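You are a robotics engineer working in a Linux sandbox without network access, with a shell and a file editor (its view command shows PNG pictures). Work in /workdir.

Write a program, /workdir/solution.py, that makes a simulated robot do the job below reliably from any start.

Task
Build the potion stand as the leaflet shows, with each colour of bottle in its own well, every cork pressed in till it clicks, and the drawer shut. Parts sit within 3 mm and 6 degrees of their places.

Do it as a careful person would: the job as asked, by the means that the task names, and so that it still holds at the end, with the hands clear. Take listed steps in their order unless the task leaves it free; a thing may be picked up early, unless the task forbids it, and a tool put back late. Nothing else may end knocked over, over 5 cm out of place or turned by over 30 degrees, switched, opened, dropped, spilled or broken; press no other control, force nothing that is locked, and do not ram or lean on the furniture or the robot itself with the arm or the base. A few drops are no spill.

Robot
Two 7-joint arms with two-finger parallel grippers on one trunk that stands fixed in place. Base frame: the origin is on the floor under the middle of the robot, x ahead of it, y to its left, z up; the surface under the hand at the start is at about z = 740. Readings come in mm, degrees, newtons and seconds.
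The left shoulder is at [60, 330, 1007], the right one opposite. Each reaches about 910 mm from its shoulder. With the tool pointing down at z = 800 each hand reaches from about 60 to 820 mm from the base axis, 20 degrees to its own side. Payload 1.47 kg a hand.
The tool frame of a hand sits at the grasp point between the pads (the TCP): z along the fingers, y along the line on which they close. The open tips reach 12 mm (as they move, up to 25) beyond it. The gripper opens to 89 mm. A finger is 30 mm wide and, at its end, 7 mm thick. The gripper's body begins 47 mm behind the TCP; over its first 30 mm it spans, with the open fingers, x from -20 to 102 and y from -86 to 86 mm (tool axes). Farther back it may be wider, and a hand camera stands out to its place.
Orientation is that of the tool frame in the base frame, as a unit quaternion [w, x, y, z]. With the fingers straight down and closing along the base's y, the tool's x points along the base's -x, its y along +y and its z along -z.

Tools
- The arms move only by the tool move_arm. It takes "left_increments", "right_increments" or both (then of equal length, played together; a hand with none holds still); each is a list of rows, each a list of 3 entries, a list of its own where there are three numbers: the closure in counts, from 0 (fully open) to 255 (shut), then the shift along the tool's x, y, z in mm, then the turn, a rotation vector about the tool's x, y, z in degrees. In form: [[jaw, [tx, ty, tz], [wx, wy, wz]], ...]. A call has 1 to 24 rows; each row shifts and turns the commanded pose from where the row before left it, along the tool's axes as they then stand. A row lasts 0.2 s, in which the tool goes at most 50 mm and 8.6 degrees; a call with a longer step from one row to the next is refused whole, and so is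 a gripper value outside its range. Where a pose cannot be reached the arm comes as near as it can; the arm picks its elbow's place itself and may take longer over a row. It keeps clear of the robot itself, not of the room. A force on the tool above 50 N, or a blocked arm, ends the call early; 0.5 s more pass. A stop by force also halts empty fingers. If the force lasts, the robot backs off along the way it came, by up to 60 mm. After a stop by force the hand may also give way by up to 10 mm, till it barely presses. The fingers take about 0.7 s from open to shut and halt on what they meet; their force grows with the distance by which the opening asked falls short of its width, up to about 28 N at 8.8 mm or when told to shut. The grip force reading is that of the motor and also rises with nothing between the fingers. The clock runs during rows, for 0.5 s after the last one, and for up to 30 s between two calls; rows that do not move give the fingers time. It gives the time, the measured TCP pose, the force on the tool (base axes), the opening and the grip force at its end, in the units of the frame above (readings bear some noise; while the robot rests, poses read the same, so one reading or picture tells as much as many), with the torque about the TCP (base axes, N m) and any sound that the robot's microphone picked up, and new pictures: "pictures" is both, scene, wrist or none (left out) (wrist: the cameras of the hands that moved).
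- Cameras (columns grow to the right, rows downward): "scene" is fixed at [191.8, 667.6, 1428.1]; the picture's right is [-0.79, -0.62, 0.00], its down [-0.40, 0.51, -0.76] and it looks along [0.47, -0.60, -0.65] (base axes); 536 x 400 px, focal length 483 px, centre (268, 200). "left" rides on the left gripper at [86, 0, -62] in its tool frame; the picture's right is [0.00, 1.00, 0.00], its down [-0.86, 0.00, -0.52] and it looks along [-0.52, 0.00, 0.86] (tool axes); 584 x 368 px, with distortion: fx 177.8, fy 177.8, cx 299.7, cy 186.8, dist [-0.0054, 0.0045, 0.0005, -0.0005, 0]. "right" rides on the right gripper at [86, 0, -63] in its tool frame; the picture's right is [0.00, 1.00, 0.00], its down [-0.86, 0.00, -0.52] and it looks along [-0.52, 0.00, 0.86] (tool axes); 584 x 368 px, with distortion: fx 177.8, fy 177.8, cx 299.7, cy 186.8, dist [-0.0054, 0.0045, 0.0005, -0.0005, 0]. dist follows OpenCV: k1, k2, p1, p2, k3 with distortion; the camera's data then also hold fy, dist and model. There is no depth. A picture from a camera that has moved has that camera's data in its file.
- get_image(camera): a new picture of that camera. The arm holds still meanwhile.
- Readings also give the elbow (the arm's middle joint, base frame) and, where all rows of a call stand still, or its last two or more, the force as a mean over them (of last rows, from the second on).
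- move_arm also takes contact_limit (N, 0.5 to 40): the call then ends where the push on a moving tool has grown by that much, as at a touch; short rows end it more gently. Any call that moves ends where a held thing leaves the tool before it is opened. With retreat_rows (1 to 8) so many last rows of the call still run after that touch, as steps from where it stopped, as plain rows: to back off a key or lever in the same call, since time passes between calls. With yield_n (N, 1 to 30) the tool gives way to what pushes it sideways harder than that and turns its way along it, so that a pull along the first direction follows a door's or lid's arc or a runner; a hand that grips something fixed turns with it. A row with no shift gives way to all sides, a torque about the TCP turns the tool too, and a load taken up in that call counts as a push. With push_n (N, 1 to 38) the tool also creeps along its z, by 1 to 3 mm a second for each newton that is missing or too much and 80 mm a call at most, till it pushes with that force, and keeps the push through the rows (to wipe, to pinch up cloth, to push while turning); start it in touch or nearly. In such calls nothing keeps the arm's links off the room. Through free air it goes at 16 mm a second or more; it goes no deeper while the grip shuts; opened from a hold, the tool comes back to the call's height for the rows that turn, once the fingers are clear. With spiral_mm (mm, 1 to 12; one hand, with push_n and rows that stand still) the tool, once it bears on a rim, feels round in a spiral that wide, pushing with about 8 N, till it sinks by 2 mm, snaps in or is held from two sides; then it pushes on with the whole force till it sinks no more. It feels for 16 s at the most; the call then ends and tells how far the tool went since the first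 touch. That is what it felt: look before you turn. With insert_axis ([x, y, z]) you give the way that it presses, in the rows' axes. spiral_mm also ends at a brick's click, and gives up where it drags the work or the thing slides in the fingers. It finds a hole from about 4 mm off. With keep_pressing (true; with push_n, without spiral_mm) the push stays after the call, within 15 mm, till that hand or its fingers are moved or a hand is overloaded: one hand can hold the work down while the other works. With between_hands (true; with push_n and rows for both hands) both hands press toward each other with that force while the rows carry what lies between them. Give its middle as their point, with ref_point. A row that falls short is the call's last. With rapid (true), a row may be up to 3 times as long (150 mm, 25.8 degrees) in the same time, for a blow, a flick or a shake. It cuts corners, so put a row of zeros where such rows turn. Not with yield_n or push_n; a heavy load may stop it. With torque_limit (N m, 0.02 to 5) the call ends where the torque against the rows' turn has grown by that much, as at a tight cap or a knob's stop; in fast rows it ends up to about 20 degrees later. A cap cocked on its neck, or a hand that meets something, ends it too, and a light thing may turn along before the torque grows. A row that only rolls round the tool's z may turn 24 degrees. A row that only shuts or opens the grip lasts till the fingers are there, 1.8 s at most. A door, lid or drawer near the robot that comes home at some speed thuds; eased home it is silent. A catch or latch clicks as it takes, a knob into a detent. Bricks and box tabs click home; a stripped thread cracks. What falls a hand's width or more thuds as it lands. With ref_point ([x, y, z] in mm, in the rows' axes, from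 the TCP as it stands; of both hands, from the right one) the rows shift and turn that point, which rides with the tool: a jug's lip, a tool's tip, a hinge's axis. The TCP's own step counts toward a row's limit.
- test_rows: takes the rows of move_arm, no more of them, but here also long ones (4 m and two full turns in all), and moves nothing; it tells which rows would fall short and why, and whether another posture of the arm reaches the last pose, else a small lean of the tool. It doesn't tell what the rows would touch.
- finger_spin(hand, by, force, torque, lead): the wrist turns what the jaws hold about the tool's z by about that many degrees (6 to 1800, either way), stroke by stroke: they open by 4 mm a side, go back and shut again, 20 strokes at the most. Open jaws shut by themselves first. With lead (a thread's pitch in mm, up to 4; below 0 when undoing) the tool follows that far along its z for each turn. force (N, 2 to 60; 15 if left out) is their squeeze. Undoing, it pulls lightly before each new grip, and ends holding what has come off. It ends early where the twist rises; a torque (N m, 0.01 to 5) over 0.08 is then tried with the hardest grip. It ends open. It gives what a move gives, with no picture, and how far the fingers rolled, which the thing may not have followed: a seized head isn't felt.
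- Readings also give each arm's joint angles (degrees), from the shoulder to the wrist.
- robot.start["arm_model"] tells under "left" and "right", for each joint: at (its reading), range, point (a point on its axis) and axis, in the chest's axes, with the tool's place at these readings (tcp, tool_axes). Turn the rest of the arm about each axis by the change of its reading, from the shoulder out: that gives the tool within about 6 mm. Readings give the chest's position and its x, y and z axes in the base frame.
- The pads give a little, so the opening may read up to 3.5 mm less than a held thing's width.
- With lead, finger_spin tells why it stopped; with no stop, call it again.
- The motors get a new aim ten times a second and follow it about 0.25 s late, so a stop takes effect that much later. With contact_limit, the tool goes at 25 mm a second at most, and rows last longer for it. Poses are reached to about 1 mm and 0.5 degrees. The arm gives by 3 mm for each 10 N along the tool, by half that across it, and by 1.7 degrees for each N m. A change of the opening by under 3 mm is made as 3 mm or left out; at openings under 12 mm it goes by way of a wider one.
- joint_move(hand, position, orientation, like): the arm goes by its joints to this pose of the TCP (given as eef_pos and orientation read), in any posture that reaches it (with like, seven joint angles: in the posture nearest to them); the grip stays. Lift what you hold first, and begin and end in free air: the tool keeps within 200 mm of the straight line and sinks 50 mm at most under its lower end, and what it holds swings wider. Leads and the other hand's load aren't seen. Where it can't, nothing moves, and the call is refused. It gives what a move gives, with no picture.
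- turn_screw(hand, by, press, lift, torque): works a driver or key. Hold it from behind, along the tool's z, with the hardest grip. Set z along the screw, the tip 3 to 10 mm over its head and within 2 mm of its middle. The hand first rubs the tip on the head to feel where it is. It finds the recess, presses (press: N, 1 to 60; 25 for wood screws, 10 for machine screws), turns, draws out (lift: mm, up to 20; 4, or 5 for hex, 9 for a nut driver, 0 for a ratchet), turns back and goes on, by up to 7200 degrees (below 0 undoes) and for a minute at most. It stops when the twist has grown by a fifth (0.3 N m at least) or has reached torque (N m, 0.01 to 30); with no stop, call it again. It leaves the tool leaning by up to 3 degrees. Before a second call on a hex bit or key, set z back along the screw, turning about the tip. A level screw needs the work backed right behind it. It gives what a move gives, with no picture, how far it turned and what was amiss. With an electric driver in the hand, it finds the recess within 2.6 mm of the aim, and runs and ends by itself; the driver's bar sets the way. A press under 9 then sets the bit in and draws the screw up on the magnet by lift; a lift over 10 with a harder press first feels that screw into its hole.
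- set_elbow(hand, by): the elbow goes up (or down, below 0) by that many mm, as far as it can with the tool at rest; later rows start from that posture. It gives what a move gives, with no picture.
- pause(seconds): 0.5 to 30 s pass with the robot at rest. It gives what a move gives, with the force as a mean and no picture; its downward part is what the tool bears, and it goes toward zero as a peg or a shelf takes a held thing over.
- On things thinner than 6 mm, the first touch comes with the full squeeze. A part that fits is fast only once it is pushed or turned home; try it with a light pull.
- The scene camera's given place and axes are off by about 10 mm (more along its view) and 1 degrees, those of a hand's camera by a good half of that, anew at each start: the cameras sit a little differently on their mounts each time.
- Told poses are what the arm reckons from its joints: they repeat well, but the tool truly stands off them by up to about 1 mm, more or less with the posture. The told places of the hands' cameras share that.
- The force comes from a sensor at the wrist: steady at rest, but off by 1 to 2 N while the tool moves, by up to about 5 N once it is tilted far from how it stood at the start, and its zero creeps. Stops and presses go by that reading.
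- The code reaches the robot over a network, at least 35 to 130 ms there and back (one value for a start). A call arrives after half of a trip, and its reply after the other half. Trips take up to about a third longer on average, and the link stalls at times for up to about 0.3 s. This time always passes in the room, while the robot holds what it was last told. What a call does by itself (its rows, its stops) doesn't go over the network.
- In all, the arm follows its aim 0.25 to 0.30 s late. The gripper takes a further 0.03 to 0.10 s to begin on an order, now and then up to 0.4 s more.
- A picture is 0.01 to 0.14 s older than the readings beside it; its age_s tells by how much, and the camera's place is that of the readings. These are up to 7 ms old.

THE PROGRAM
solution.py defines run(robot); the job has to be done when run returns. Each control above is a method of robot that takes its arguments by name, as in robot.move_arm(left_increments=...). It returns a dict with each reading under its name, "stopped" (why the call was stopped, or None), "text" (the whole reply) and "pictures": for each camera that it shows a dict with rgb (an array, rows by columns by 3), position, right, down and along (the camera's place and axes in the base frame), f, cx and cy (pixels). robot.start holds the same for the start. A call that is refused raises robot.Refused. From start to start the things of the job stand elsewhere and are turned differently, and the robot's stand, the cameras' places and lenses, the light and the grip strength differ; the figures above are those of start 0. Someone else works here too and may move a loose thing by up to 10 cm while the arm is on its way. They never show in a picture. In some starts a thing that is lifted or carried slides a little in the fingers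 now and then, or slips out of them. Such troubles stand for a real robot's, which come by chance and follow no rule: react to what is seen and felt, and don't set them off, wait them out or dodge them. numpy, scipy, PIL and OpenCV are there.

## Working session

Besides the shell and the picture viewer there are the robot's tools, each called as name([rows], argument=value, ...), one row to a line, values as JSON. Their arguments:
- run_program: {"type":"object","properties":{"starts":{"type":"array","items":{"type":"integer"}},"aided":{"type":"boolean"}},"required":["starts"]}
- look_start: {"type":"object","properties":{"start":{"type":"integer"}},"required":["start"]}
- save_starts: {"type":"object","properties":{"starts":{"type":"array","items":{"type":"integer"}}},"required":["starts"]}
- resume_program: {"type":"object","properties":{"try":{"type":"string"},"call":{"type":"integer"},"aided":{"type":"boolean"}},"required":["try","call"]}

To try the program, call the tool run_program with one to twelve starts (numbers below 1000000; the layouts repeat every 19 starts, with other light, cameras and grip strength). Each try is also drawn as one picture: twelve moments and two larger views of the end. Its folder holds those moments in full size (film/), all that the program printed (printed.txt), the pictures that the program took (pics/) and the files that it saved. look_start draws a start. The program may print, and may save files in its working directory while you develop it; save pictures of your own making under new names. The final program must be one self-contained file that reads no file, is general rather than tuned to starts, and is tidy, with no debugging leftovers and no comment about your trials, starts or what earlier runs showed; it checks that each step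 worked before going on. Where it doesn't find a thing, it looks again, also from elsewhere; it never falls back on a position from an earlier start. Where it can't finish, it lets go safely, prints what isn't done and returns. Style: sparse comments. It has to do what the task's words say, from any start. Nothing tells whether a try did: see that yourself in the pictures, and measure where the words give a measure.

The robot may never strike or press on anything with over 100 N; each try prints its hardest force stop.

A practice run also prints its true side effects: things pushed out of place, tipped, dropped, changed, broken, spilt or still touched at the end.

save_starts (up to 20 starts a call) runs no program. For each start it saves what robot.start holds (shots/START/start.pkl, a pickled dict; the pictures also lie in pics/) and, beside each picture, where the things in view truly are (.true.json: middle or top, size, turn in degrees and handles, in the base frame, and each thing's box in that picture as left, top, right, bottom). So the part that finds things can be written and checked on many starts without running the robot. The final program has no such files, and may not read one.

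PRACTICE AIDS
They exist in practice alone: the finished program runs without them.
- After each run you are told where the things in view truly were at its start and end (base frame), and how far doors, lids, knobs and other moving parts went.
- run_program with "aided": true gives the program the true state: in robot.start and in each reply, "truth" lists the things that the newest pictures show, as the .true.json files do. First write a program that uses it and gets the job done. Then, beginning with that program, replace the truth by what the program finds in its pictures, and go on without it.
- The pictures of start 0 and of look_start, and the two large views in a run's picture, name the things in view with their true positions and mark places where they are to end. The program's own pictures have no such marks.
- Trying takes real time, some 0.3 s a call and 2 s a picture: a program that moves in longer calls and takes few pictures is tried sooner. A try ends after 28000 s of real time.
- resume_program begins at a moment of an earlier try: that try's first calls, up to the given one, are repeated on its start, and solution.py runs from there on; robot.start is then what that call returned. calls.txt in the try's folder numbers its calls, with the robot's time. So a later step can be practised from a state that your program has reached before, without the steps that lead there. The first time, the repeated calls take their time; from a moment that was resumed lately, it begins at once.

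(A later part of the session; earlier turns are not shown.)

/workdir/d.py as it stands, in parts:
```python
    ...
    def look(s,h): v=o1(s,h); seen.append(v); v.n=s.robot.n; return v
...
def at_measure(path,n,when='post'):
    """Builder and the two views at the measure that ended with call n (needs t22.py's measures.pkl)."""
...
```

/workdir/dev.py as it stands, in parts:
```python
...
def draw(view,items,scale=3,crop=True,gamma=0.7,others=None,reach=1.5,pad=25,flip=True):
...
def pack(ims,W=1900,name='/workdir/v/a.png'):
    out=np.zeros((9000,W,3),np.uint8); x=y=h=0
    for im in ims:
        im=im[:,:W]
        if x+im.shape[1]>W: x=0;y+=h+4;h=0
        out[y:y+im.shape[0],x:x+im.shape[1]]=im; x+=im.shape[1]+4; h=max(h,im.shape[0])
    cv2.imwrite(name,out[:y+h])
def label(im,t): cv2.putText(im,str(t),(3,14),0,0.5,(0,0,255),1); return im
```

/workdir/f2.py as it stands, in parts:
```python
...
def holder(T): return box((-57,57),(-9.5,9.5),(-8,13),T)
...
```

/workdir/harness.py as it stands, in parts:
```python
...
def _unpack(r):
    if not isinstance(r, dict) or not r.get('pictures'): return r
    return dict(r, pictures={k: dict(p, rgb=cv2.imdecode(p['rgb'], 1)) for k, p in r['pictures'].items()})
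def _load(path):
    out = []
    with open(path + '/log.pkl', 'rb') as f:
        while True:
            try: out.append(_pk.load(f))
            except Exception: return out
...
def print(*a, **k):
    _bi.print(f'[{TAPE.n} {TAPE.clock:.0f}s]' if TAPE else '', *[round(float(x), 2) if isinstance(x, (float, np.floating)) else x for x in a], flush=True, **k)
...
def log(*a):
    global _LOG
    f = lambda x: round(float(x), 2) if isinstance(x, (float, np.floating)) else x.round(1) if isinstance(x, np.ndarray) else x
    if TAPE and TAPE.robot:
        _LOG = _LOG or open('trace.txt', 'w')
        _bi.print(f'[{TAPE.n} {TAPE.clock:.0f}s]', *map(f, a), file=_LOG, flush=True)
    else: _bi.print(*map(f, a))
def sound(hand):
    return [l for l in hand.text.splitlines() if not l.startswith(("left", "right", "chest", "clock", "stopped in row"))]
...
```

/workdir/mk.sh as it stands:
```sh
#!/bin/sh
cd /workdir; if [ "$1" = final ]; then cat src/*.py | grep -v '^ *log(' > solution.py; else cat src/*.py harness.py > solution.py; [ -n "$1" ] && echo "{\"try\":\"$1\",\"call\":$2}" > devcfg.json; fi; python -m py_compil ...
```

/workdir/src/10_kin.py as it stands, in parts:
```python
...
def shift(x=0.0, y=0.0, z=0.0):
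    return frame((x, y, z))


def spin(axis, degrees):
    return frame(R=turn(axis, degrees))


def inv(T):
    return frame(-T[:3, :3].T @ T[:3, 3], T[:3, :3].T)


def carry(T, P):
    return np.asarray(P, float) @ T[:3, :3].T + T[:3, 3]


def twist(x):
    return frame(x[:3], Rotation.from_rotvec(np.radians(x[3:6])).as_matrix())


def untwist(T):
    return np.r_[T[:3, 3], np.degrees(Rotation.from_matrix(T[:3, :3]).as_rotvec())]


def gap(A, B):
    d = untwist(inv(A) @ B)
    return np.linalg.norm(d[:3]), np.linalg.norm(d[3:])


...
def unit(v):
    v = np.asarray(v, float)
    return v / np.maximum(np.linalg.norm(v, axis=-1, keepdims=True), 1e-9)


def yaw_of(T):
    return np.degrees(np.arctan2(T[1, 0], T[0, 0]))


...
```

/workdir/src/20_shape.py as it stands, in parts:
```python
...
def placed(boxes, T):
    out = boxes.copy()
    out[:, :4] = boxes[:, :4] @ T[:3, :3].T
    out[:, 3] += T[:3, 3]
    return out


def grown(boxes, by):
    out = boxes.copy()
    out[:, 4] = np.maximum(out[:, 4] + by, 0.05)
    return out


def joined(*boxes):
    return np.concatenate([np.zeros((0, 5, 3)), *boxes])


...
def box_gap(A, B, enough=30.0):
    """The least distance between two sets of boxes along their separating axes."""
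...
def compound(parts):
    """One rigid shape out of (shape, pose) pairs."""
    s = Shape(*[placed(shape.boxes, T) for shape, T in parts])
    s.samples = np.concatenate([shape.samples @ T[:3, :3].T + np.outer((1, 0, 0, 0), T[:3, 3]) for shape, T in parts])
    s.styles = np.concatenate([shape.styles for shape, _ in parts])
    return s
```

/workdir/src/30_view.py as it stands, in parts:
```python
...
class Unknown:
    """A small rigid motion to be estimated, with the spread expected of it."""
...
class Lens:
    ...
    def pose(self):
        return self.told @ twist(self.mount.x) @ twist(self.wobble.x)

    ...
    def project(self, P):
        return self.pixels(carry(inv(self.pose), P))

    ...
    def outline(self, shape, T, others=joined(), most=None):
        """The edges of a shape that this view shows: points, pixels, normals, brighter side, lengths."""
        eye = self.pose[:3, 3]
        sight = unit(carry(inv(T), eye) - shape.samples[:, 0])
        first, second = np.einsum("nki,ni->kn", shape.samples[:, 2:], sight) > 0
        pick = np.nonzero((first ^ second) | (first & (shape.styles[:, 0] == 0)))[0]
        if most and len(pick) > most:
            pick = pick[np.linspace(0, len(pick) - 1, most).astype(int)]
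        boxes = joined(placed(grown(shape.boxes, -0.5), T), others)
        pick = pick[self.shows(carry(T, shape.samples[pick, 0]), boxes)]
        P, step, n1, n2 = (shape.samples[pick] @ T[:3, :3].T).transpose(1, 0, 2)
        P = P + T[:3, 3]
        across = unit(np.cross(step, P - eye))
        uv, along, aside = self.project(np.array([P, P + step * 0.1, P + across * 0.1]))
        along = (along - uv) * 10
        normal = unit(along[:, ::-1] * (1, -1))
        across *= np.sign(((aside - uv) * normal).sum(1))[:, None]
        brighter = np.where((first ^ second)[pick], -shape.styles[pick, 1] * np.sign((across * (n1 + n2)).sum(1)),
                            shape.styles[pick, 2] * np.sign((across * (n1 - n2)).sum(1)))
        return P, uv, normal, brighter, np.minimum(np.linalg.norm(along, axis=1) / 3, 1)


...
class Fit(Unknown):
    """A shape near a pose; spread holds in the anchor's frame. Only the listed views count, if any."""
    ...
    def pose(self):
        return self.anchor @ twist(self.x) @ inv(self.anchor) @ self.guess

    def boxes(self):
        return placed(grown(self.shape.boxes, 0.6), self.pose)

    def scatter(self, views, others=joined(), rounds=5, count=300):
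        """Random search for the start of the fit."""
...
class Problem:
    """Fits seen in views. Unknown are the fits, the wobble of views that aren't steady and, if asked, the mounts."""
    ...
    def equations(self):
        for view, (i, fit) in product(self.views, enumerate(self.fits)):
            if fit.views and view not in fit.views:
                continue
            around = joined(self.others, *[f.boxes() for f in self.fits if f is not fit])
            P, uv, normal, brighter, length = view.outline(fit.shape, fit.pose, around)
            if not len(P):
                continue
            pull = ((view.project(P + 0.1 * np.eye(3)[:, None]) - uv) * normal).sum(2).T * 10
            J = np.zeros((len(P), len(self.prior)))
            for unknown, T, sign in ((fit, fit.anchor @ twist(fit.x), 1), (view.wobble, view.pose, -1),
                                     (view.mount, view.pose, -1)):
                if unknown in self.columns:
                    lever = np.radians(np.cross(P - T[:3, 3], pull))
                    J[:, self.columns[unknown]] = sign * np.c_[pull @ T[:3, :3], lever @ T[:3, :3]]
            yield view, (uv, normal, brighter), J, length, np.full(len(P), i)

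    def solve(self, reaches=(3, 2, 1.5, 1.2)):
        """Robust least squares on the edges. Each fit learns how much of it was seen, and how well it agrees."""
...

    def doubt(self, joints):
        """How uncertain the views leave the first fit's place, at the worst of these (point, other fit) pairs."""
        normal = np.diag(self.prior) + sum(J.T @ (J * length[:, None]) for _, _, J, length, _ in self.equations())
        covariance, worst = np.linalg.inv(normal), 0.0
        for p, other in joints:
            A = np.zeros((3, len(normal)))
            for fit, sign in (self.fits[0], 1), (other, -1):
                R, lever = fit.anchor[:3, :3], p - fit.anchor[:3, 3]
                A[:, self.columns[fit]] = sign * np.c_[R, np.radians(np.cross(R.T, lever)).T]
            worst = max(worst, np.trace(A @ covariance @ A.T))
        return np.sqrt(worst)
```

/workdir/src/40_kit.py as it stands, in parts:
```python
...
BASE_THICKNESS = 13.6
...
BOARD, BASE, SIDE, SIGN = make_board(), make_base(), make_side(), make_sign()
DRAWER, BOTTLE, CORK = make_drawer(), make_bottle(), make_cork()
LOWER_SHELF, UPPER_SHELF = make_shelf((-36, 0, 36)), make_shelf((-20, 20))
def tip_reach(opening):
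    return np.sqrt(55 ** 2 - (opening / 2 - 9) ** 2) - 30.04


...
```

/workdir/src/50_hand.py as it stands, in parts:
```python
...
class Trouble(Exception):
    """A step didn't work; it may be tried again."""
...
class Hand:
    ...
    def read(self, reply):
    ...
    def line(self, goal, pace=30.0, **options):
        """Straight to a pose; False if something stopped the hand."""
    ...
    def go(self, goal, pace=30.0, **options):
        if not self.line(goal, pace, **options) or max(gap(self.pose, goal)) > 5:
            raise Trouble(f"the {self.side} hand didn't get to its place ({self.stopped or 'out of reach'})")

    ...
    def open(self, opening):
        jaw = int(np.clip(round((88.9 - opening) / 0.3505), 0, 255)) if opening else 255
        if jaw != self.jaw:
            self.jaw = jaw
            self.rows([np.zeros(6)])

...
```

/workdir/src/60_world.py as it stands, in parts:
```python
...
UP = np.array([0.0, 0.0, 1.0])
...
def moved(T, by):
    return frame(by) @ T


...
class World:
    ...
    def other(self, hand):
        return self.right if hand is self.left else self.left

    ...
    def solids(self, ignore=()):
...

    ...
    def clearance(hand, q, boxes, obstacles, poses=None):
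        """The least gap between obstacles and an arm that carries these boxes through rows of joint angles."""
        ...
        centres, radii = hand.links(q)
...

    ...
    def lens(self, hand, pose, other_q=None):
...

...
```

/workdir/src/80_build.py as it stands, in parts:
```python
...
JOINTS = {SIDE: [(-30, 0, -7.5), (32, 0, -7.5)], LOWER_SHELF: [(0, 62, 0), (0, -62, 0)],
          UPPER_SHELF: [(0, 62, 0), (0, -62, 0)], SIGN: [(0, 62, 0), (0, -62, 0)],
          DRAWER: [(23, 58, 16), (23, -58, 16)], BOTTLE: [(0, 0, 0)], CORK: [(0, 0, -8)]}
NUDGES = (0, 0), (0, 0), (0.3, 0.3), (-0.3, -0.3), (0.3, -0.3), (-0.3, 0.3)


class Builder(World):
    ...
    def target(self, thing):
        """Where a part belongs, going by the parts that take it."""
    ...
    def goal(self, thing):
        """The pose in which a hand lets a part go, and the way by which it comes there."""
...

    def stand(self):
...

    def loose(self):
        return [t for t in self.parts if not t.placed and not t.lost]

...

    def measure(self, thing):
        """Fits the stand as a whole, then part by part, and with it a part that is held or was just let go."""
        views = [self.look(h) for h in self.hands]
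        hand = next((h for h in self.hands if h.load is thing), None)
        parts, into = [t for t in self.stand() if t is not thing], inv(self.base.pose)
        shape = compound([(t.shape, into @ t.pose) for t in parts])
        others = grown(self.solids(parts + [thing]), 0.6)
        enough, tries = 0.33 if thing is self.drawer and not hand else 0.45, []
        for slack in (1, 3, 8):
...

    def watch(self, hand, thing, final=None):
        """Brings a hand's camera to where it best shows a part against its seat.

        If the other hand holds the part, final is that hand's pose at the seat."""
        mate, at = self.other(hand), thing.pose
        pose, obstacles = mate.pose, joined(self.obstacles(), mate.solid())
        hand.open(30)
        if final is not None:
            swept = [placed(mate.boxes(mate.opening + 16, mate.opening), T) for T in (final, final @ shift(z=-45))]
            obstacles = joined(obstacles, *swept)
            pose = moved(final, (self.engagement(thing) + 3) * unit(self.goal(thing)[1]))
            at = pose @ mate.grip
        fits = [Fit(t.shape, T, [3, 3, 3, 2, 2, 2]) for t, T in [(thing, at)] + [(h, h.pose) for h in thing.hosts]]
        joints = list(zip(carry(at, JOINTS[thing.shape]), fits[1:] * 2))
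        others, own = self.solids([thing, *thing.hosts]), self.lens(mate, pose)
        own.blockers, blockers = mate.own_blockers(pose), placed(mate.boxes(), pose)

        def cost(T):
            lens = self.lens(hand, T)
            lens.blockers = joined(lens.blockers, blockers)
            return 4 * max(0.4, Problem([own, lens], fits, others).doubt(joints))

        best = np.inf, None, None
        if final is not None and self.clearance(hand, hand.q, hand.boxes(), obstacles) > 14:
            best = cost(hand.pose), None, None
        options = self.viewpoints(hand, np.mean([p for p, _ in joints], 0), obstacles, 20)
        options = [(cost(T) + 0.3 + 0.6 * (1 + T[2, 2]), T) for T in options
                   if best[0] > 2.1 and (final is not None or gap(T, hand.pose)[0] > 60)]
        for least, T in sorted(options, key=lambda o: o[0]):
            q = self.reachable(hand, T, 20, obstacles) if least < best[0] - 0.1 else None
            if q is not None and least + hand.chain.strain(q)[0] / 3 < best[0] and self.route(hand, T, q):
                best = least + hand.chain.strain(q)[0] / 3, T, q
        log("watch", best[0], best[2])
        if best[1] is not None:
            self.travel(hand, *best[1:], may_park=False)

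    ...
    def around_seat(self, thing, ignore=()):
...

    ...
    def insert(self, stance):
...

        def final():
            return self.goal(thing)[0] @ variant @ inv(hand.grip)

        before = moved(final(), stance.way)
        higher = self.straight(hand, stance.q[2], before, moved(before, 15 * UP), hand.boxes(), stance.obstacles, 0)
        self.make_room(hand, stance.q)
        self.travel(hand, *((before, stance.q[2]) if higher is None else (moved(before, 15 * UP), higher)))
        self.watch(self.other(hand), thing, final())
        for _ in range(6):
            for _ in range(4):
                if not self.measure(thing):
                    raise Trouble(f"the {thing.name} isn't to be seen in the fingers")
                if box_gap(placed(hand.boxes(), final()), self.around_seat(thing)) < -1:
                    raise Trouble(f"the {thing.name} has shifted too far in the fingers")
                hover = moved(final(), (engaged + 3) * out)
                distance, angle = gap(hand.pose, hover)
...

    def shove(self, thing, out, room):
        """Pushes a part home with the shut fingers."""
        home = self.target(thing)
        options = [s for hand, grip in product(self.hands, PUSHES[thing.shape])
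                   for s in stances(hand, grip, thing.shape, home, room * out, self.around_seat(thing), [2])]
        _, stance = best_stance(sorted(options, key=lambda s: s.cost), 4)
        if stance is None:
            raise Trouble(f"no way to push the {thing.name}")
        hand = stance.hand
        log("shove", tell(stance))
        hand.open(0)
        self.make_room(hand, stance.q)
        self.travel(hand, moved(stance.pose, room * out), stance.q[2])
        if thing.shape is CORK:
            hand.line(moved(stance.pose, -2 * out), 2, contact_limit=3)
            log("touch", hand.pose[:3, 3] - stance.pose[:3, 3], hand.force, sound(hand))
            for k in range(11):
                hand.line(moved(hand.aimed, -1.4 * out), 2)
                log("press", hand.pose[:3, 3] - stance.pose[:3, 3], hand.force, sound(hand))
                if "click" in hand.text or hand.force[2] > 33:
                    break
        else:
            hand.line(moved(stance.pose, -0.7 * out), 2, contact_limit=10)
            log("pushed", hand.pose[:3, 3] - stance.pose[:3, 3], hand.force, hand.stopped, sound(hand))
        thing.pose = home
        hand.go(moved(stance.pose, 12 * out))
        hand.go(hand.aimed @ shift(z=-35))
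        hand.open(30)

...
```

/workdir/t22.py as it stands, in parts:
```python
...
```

View /workdir/v/a.png

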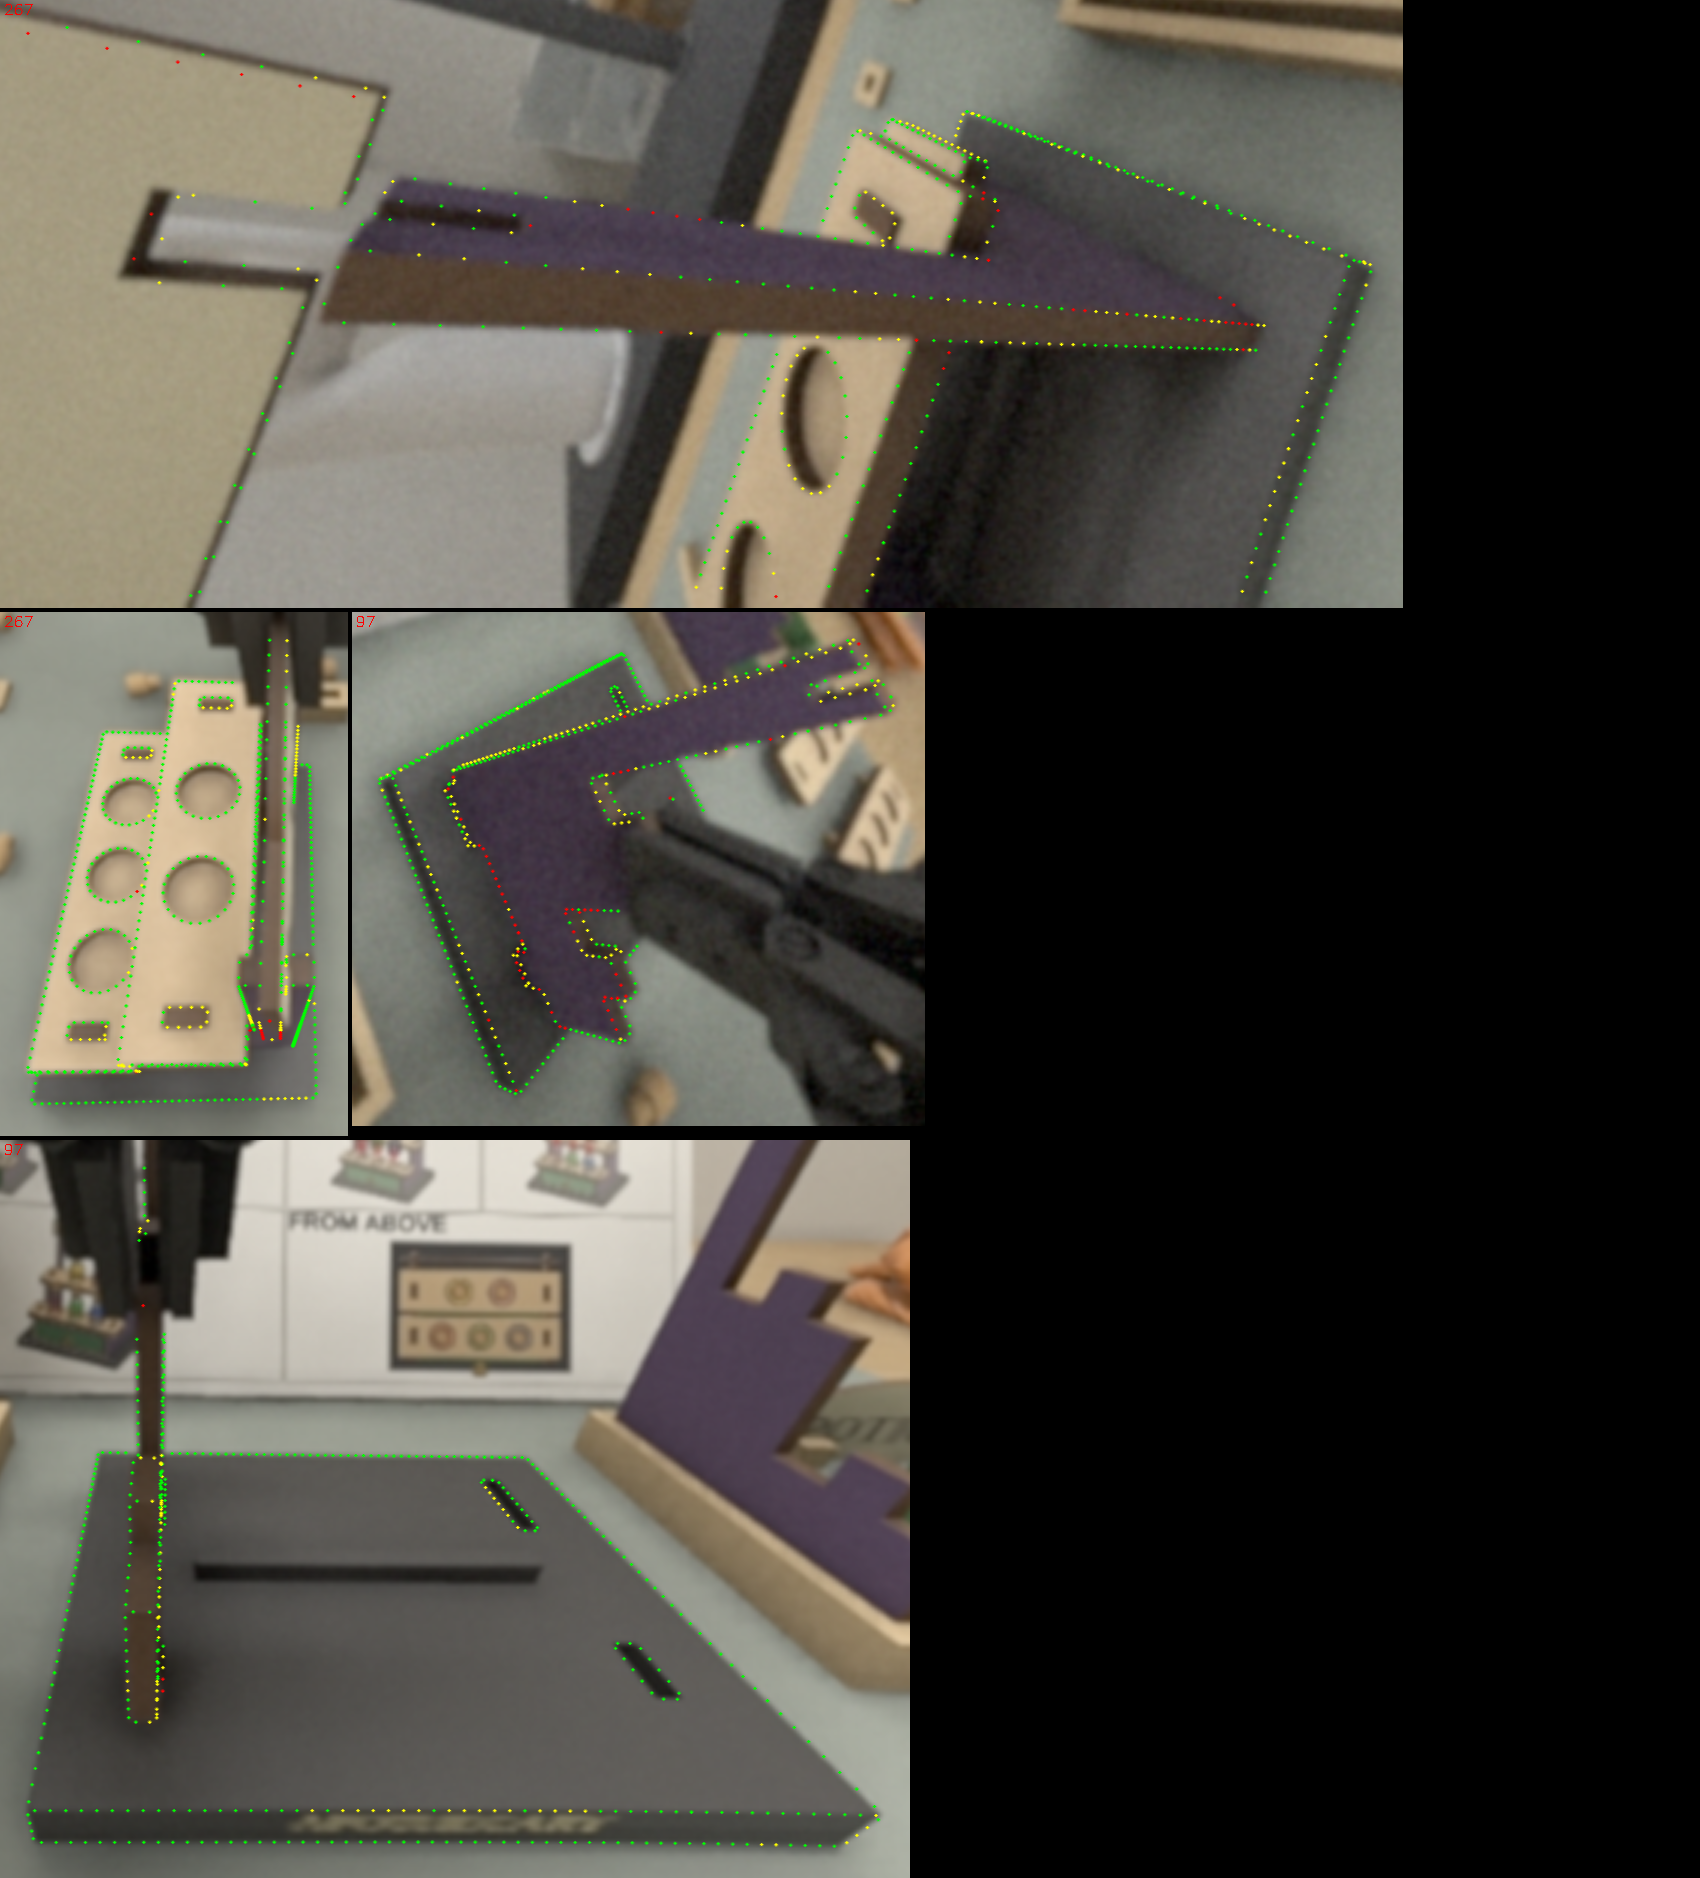

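```bash
cd /workdir && rm -f v/a.png && cat > raw.py <<'EOF'
exec(open('d.py').read())
L=_load('runs/'+sys.argv[1]); sc=float(sys.argv[2]); ims=[]
for n in sys.argv[3:]:
    for k,p in _unpack(L[int(n)][2])['pictures'].items():
        im=(255*(p['rgb']/255.)**0.7).astype(np.uint8)[::-1,::-1,::-1]
        ims.append(label(np.ascontiguousarray(cv2.resize(im,None,fx=sc,fy=sc,interpolation=cv2.INTER_CUBIC)),f'{n} {k}'))
pack(ims,int(ims[0].shape[1]*(2 if sc>1.2 else 3)+12))
EOF
python raw.py 015_start9 1.3 384 385 390 391
```

```text
(no output)
```

View /workdir/v/a.png

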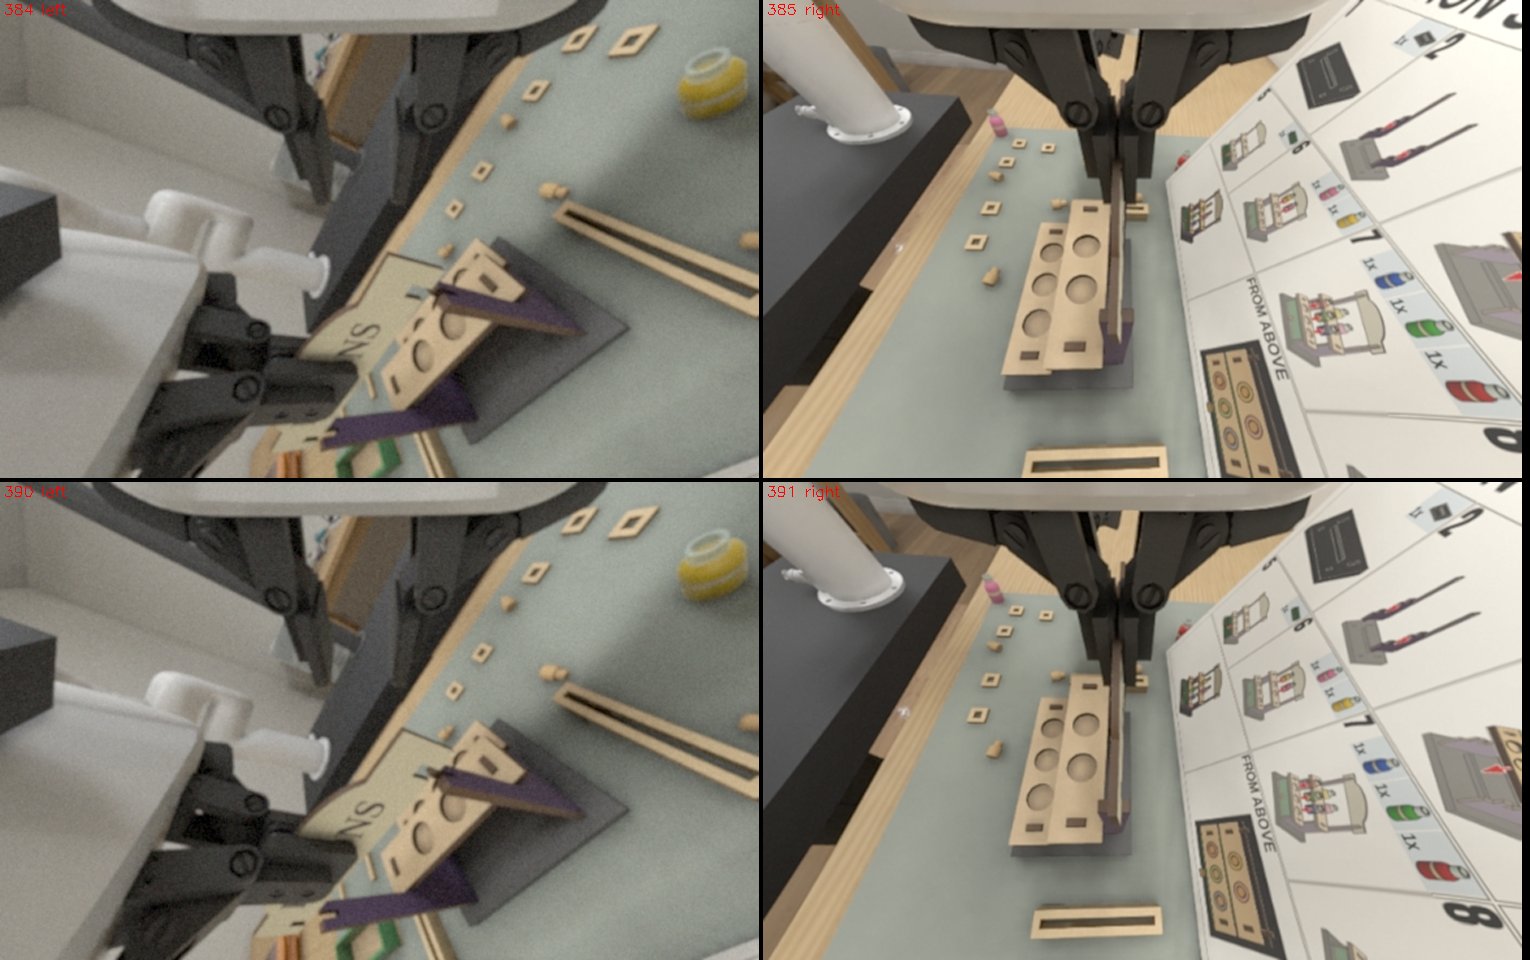

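```bash
cd /workdir && rm -f v/a.png && cat > t24.py <<'EOF'
exec(open('d.py').read())
ims=[]
for n in sys.argv[3:]:
    b,t,V=at_measure(sys.argv[1],int(n))
    ims+=[label(draw(V[0],[(t.shape,t.pose)],float(sys.argv[2]),pad=25),n)]
    print(n,untwist(inv(b.hands[1].pose)@t.pose))
pack(ims,1700)
EOF
python t24.py 015_start9 2.2 89 93 127; python - <<'EOF'
import os; os.chdir('/workdir')
exec(open('d.py').read())
L=_load('runs/015_start9')
for n in range(80,98):
    nm,k,r=L[n]
    print(n,nm,{a:(len(b) if isinstance(b,list) else b) for a,b in k.items() if a not in('position','orientation','like')},r.get('clock'),r.get('right_opening'),r.get('right_grasp_force'),r.get('right_wrist_force'),r.get('right_wrist_torque'),r.get('stopped'))
EOF
```

```text
 89 [  41.8     0.59   82.24   -0.33 -149.99    1.41]
 93 [  45.25    0.44   88.53    0.12 -150.2     1.48]
 127 [  45.17   -3.18   88.12    0.96 -150.31   -2.73]
 80 move_arm {'right_increments': 1} 162.0 21.8 0.1 [-0.2, 0.3, 0.0] [-0.04, -0.03, -0.01] None
 81 move_arm {'right_increments': 2, 'contact_limit': 6} 163.9 21.8 0.0 [-0.4, 0.6, 0.3] [-0.08, -0.04, -0.03] None
 82 move_arm {'right_increments': 1} 165.1 5.9 26.8 [-0.5, 0.4, 0.2] [0.01, 0.03, -0.04] None
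 83 move_arm {'right_increments': 5} 166.7 5.9 27.5 [-0.5, 1.0, -0.2] [-0.13, -0.06, -0.06] None
 84 move_arm {'right_increments': 3} 167.9 5.9 27.3 [-0.2, 0.3, 0.2] [-0.01, -0.11, -0.01] None
 85 move_arm {'left_increments': 1} 169.9 5.9 27.8 [-0.3, 0.4, 0.2] [-0.04, -0.05, -0.02] None
 86 joint_move {'hand': 'left'} 174.5 5.9 27.6 [-0.4, 0.2, 0.4] [-0.05, -0.04, -0.02] None
 87 pause {'seconds': 0.5} 175.5 5.9 27.5 [-0.4, 0.4, 0.6] [-0.06, -0.04, -0.03] None
 88 get_image {'camera': 'left'} None None None None None None
 89 get_image {'camera': 'right'} None None None None None None
 90 move_arm {'right_increments': 1} 176.9 5.9 26.9 [-0.4, 0.3, -0.1] [-0.03, -0.05, -0.02] None
 91 move_arm {'right_increments': 3, 'contact_limit': 6} 178.1 5.9 27.8 [-0.6, 0.7, -0.1] [0.01, -0.03, -0.03] None
 92 get_image {'camera': 'left'} None None None None None None
 93 get_image {'camera': 'right'} None None None None None None
 94 move_arm {'right_increments': 2} 179.8 5.9 27.0 [-0.4, 0.7, -0.6] [-0.08, -0.07, -0.05] None
 95 move_arm {'right_increments': 3, 'contact_limit': 6} 181.1 5.9 27.2 [-0.2, 0.0, 0.1] [0.01, 0.01, 0.01] None
 96 get_image {'camera': 'left'} None None None None None None
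 97 get_image {'camera': 'right'} None None None None None None
```

View /workdir/v/a.png

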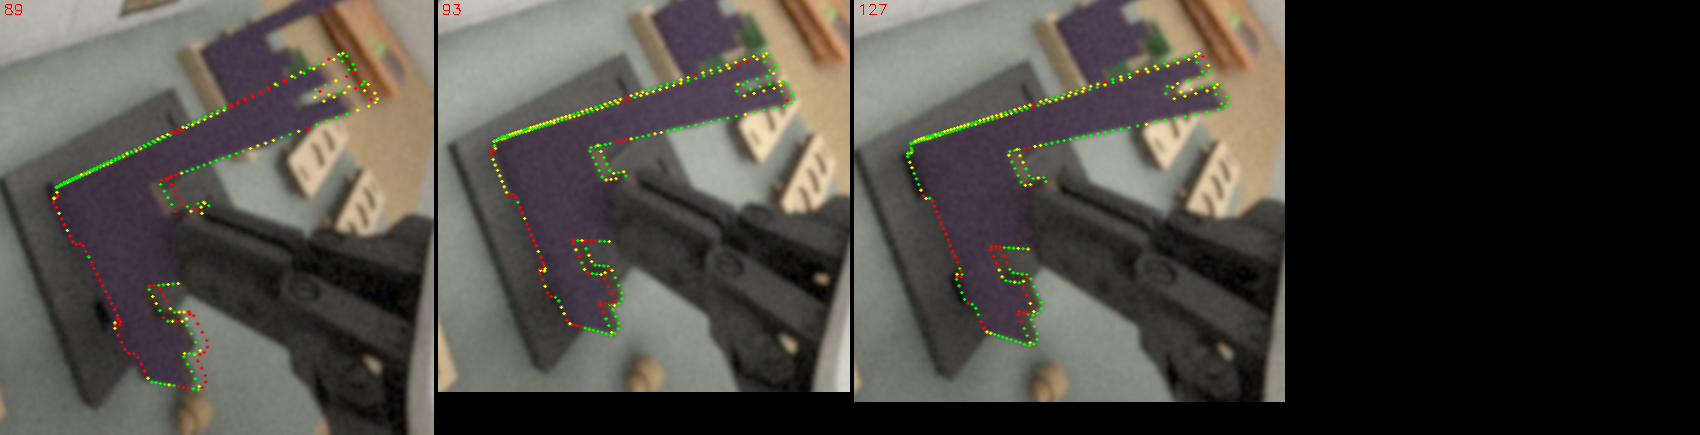

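```bash
cd /workdir && python - <<'EOF'
p='src/30_view.py'; s=open(p).read()
s=s.replace('''        """The edges of a shape that this view shows: points, pixels, normals, brighter side, lengths."""''',
'''        """The edges of a shape that this view shows: points, pixels, normals, brighter side, lengths.

        A normal is one pixel long, or 0.6 mm where that is more: the shapes are no truer than that."""''')
s=s.replace('''        across *= np.sign(((aside - uv) * normal).sum(1))[:, None]
''','''        scale = 10 * ((aside - uv) * normal).sum(1, keepdims=True)
        across, normal = across * np.sign(scale), normal * np.clip(0.6 * np.abs(scale), 1, 4)
''')
s=s.replace('''            pull = ((view.project(P + 0.1 * np.eye(3)[:, None]) - uv) * normal).sum(2).T * 10
''','''            pull = (((view.project(P + 0.1 * np.eye(3)[:, None]) - uv) * normal).sum(2) / (normal ** 2).sum(1)).T * 10
''')
s=s.replace('''    def doubt(self, joints):
        """How uncertain the views leave the first fit's place, at the worst of these (point, other fit) pairs."""''',
'''    def doubt(self, joints, weights):
        """How uncertain the views leave the first fit's place, at the worst of these (point, other fit) pairs."""''')
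s=s.replace("worst = max(worst, np.trace(A @ covariance @ A.T))","worst = max(worst, np.diag(A @ covariance @ A.T) @ weights)")
open(p,'w').write(s)

p='src/80_build.py'; s=open(p).read()
s=s.replace('''NUDGES = (0, 0), (0, 0), (0.3, 0.3), (-0.3, -0.3), (0.3, -0.3), (-0.3, 0.3)
''','''PLAY = {BASE: (0.5, 0.5, 0.3, 0.05, 0.05, 0.3), SIDE: (0.5, 0.5, 0.3, 0.5, 0.2, 0.4), SIGN: (0.6, 1.5, 0.4, 0.3, 2, 0.4),
        LOWER_SHELF: (0.6, 0.6, 0.3, 0.2, 0.4, 0.4), UPPER_SHELF: (0.6, 0.8, 0.3, 0.2, 0.4, 0.4),
        DRAWER: (1, 0.7, 0.3, 0.2, 0.2, 0.5), BOTTLE: (0.8, 0.9, 0.4, 1.5, 1.5, 0.01), CORK: (1.2, 1.2, 0.7, 1.5, 1.5, 0.01)}
''')
old=s[s.index("    def measure(self"):s.index("    def watch(self")]
new='''    def fit_stand(self, views, parts, others):
        """The stand as one rigid body that is level on the mat."""
        shape = compound([(t.shape, t.seat) for t in parts])
        level = shift(*self.base.pose[:2, 3], self.board.pose[2, 3] + BASE_THICKNESS) @ spin("z", yaw_of(self.base.pose))
        tries = []
        for slack in 1, 3, 9:
            fit = Fit(shape, level, [slack, slack, 0.7, 0.1, 0.1, slack / 2])
            for view in views:
                view.wobble = Unknown(np.repeat((0.8, 0.2), 3))
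            if slack > 1:
                fit.scatter(views, others)
            Problem(views, [fit], others).solve((4, 3, 2, 1.5, 1.2))
            tries.append((fit.support - 0.005 * slack, fit, [view.wobble for view in views]))
            if fit.support > 0.65:
                break
        _, fit, wobbles = max(tries, key=lambda t: t[0])
        for view, wobble in zip(views, wobbles):
            view.wobble = wobble
        return fit

    def fit_part(self, views, thing, others):
        """A part near where it is thought to be; in the fingers it may have slid down and turned."""
        hand = self.holder(thing)
        if hand:
            anchor = hand.pose @ shift(z=tip_reach(hand.width) - 8)
            down = -unit(UP - hand.pose[2, 1] * hand.pose[:3, 1])
            fits = [Fit(thing.shape, thing.pose, [1.5, 0.6, 1.5, 1, 3, 1], anchor)]
            fits += [Fit(thing.shape, moved(thing.pose, d * down), [2.5, 0.6, 2.5, 1, 6, 1], anchor) for d in range(0, 26, 5)]
        else:
            free = np.array([1, 0.3, 0.1, 0.05, 0.05, 0.2] if thing is self.drawer else [1.0] * 6)
            fits = [Fit(thing.shape, thing.pose, 0.3 + slack * free) for slack in (1, 3, 8)]
        for k, fit in enumerate(fits):
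            if k:
                fit.scatter(views, others, 4, 200)
            Problem(views, [fit], others, steady=True).solve()
            if fits[0].support > 0.7:
                break
        log("  part", np.array([100 * f.support for f in fits]).astype(int))
        return max(fits, key=lambda f: f.support + 0.04 * (f is fits[0]) - 0.002 * gap(f.pose, thing.pose)[0])

    def measure(self, thing):
        """Fits the stand part by part, and with it one that is held or was just let go; says if that was seen."""
        views = [self.look(h) for h in self.hands]
        hand, parts = self.holder(thing), [t for t in self.stand() if t is not thing]
        others = grown(self.solids(parts + [thing]), 0.6)
        whole = self.fit_stand(views, parts, joined(others, grown(thing.boxes(), 2)))
        if whole.support < 0.4:
            log("no stand", whole.support, whole.x)
            raise Trouble("the stand isn't where it was")
        fit = self.fit_part(views, thing, joined(others, whole.boxes()))
        fits = [Fit(t.shape, whole.pose @ t.seat, PLAY[t.shape], whole.pose @ t.seat) for t in parts]
        Problem(views, fits + [fit], others).solve((2, 1.5, 1.2, 1.2))
        log("measure", whole.support, int(whole.seen), fit.support, int(fit.seen), whole.x, untwist(inv(fit.anchor) @ fit.pose @ inv(thing.pose) @ fit.anchor))
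        for part, f in zip(parts, fits):
            part.pose = f.pose
        if fit.support < (0.3 if thing is self.drawer and not hand else 0.42):
            return False
        thing.pose = fit.pose
        if hand:
            hand.grip = inv(hand.pose) @ thing.pose
        return True

'''
s=s.replace(old,new)
s=s.replace('''    def loose(self):''','''    def holder(self, thing):
        return next((h for h in self.hands if h.load is thing), None)

    def loose(self):''')
s=s.replace("def watch(self, hand, thing, final=None):","def watch(self, hand, thing, final=None, afresh=True):")
s=s.replace("doubt(joints))","doubt(joints, weights))")
s=s.replace('''        others, own = self.solids([thing, *thing.hosts]), self.lens(mate, pose)
''','''        weights = np.ones(3) - 0.8 * unit(self.goal(thing)[1]) ** 2 * (final is not None)
        others, own = self.solids([thing, *thing.hosts]), self.lens(mate, pose)
''')
s=s.replace("if final is not None and self.clearance(hand, hand.q","if not afresh and self.clearance(hand, hand.q")
s=s.replace("(final is not None or gap(T, hand.pose)[0] > 60)]","not (afresh and gap(T @ hand.camera, hand.pose @ hand.camera)[0] < 70)]")
old=s[s.index("        self.watch(self.other(hand), thing, final())"):s.index("    def shove(self")]
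new='''        for attempt in range(6):
            if attempt % 2 == 0:
                self.watch(self.other(hand), thing, final(), afresh=attempt > 0)
            for _ in range(4):
                if not self.measure(thing):
                    raise Trouble(f"the {thing.name} isn't to be seen in the fingers")
                if box_gap(placed(hand.boxes(), final()), self.around_seat(thing)) < -1:
                    raise Trouble(f"the {thing.name} has shifted too far in the fingers")
                hover = moved(final(), (engaged + 4) * out)
                distance, angle = gap(hand.pose, hover)
                if distance < 2.5 and angle < 1.5:
                    break
                if distance > 8:
                    hand.go(moved(hover, 7 * out), 8)
                hand.line(hover, 3, contact_limit=4)
            if self.feel(hand, final(), out, engaged, attempt):
                if not self.measure(thing) or self.deep_enough(thing, inv(variant), out):
                    return
            hand.go(moved(hand.aimed, (engaged + 4 - (hand.aimed - final())[:3, 3] @ out) * out), 5)
        raise Trouble(f"the {thing.name} won't go in")

    def deep_enough(self, thing, variant, out):
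        short = (carry(thing.pose @ variant, JOINTS[thing.shape]) - carry(self.goal(thing)[0], JOINTS[thing.shape])) @ out
        log("short", short)
        return short.max() < 3

    def feel(self, hand, goal, out, level, attempt):
        """Light touches on a widening spiral; whatever depth one of them gains is kept for the next."""
        thing = hand.load
        part, top = goal @ hand.grip, level
        for k in range(6):
            radius, angle = (0.22 + 0.07 * attempt) * np.sqrt(k), 2.4 * (k + 6 * attempt)
            a, b, c = radius * np.array([np.cos(angle), np.sin(angle), 0.5 * np.sin(2.2 * angle)])
            nudged = part @ twist((0, a, b / 2, 0, 0, 0) if thing is self.drawer else (a, b, 0, 0, 0, c)) @ inv(hand.grip)
            hand.go(moved(nudged, (level + 3) * out))
            if hand.line(moved(nudged, 1.0 * out), 0.95, contact_limit=2 if thing is self.drawer else 3):
                hand.line(moved(nudged, -1.5 * out), 1, contact_limit=5)
            log("peck", untwist(inv(part) @ thing.pose), hand.force, bool(hand.stopped), *sound(hand))
            level = min(top, (hand.pose[:3, 3] - goal[:3, 3]) @ out)
            if level < min(2.2, top - 1):
                return True
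        return False

'''
s=s.replace(old,new)
open(p,'w').write(s)
EOF
python - <<'EOF'
import os; os.chdir('/workdir')
exec(open('d.py').read())
# offline test of the new measure on recorded pictures
for n in (89,93,97,127,137,157,192,196,218,245,249,267,288):
    b,t,V=at_measure('015_start9',n,'pre')
    it=iter(V); b.look=lambda h: next(it)
    t0=time.time(); _bi.print(n,t.name); b.measure(t); _bi.print('   %.1fs'%(time.time()-t0), untwist(inv(b.target(t))@t.pose).round(1))
EOF
```

```text
89 left side
  part [31 45 45 52 67 67 67]
measure 0.83 459 0.68 393 [ 0.1 -0.5 -0.1 -0.   0.  -0.1] [11.9 -0.2 19.8 -1.   4.9  0.1]
   0.6s [-7.8  1.4 11.9  1.1  4.9  0.8]
93 left side
  part [49 61 60 60 60 49 44]
measure 0.88 436 0.62 345 [ 0.1 -0.3 -0.  -0.   0.1 -0.1] [ 3.4 -0.3  6.   0.  -0.3  0.4]
   0.5s [-0.2  0.2  2.4  0.1 -0.  -0.1]
97 left side
  part [59 59 59 48 45 40 38]
measure 0.88 429 0.6 386 [ 0.2 -0.1 -0.1 -0.   0.1 -0.1] [-0.  -0.  -0.1 -0.2 -0.2 -0. ]
   0.5s [ 0.9  0.7 10.6  0.1 -0.1 -0. ]
127 left side
  part [50 51 50 60 42 36 29]
measure 0.82 429 0.6 381 [-0.1  0.1 -0.   0.   0.  -0.2] [-0.1  0.4 -0.3  2.5 -0.1  0.4]
   0.5s [-1.  -2.6 10.6 -2.   0.1 -1.1]
137 left side
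  part [70  0  0]
measure 0.87 442 0.71 445 [ 0.2 -0.1 -0.1 -0.   0.  -0.1] [ 0.3  0.3  0.2 -0.  -0.2 -0.1]
   0.1s [-0.1  0.4  0.4  0.  -0.1  0. ]
157 right side
  part [76  0  0  0  0  0  0]
measure 0.77 769 0.76 385 [ 0.4  1.4  0.3 -0.1  0.1  0.2] [ 0.3 -0.3  0.3 -0.3 -0.1  0.1]
   0.1s [-1.  -1.2 34.   0.3  0.  -0.4]
192 three-well shelf
  part [69 69 69 69 69 24 16]
measure 0.68 739 0.82 297 [-0.6  0.2  0.5 -0.1 -0.   0.1] [-1.5 -0.  -0.4 -0.2 -0.5 -0.1]
   0.6s [ 0.6  0.8 39.7  0.6  0.5 -0.2]
196 three-well shelf
  part [80  0  0  0  0  0  0]
measure 0.77 647 0.83 276 [ 0.2  0.4  0.4 -0.1  0.1 -0.2] [ 0.2 -0.1  0.2  0.3  0.   0. ]
   0.1s [ 0.5 -0.4 14.7 -0.2 -0.2 -0.1]
218 two-well shelf
  part [74  0  0  0  0  0  0]
measure 0.73 849 0.79 286 [ 0.1  0.3  0.2 -0.1  0.  -0. ] [-1.1  0.9 -0.1  0.2 -0.4 -0.2]
   0.2s [-0.8  1.  39.3  0.2 -0.3 -0.1]
245 sign
  part [84  0  0  0  0  0  0]
measure 0.78 932 0.85 71 [ 0.1  0.3  0.7 -0.1 -0.   0.1] [-0.3  0.7  0.5  0.3 -0.4 -0. ]
   0.2s [-0.6  0.3 49.4  0.4 -0.4 -0.2]
249 sign
  part [87  0  0  0  0  0  0]
measure 0.77 948 0.89 123 [-0.2  0.2  0.8 -0.1 -0.  -0. ] [-0.3  0.1 -0.1  0.2  0.2 -0.1]
   0.2s [-0.2 -0.1 24.8 -0.4 -0.3  0. ]
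267 sign
  part [81  0  0  0  0  0  0]
measure 0.77 956 0.78 100 [ 0.1  0.2  0.6 -0.1  0.  -0. ] [-0.1  0.2  0.7  0.  -0.5  0.2]
   0.2s [-0.2  0.2 24.   0.  -0.3 -0.3]
288 sign
  part [73  0  0  0  0  0  0]
measure 0.77 934 0.74 124 [-0.   0.1  0.7 -0.1  0.  -0.1] [ 0.1  0.  -1.7 -0.1  3.1 -0.3]
   0.2s [-0.3 -1.6 26.9 -3.3  0.2  0.1]
```

```bash
cd /workdir && ./mk.sh
```

```text
(no output)
```

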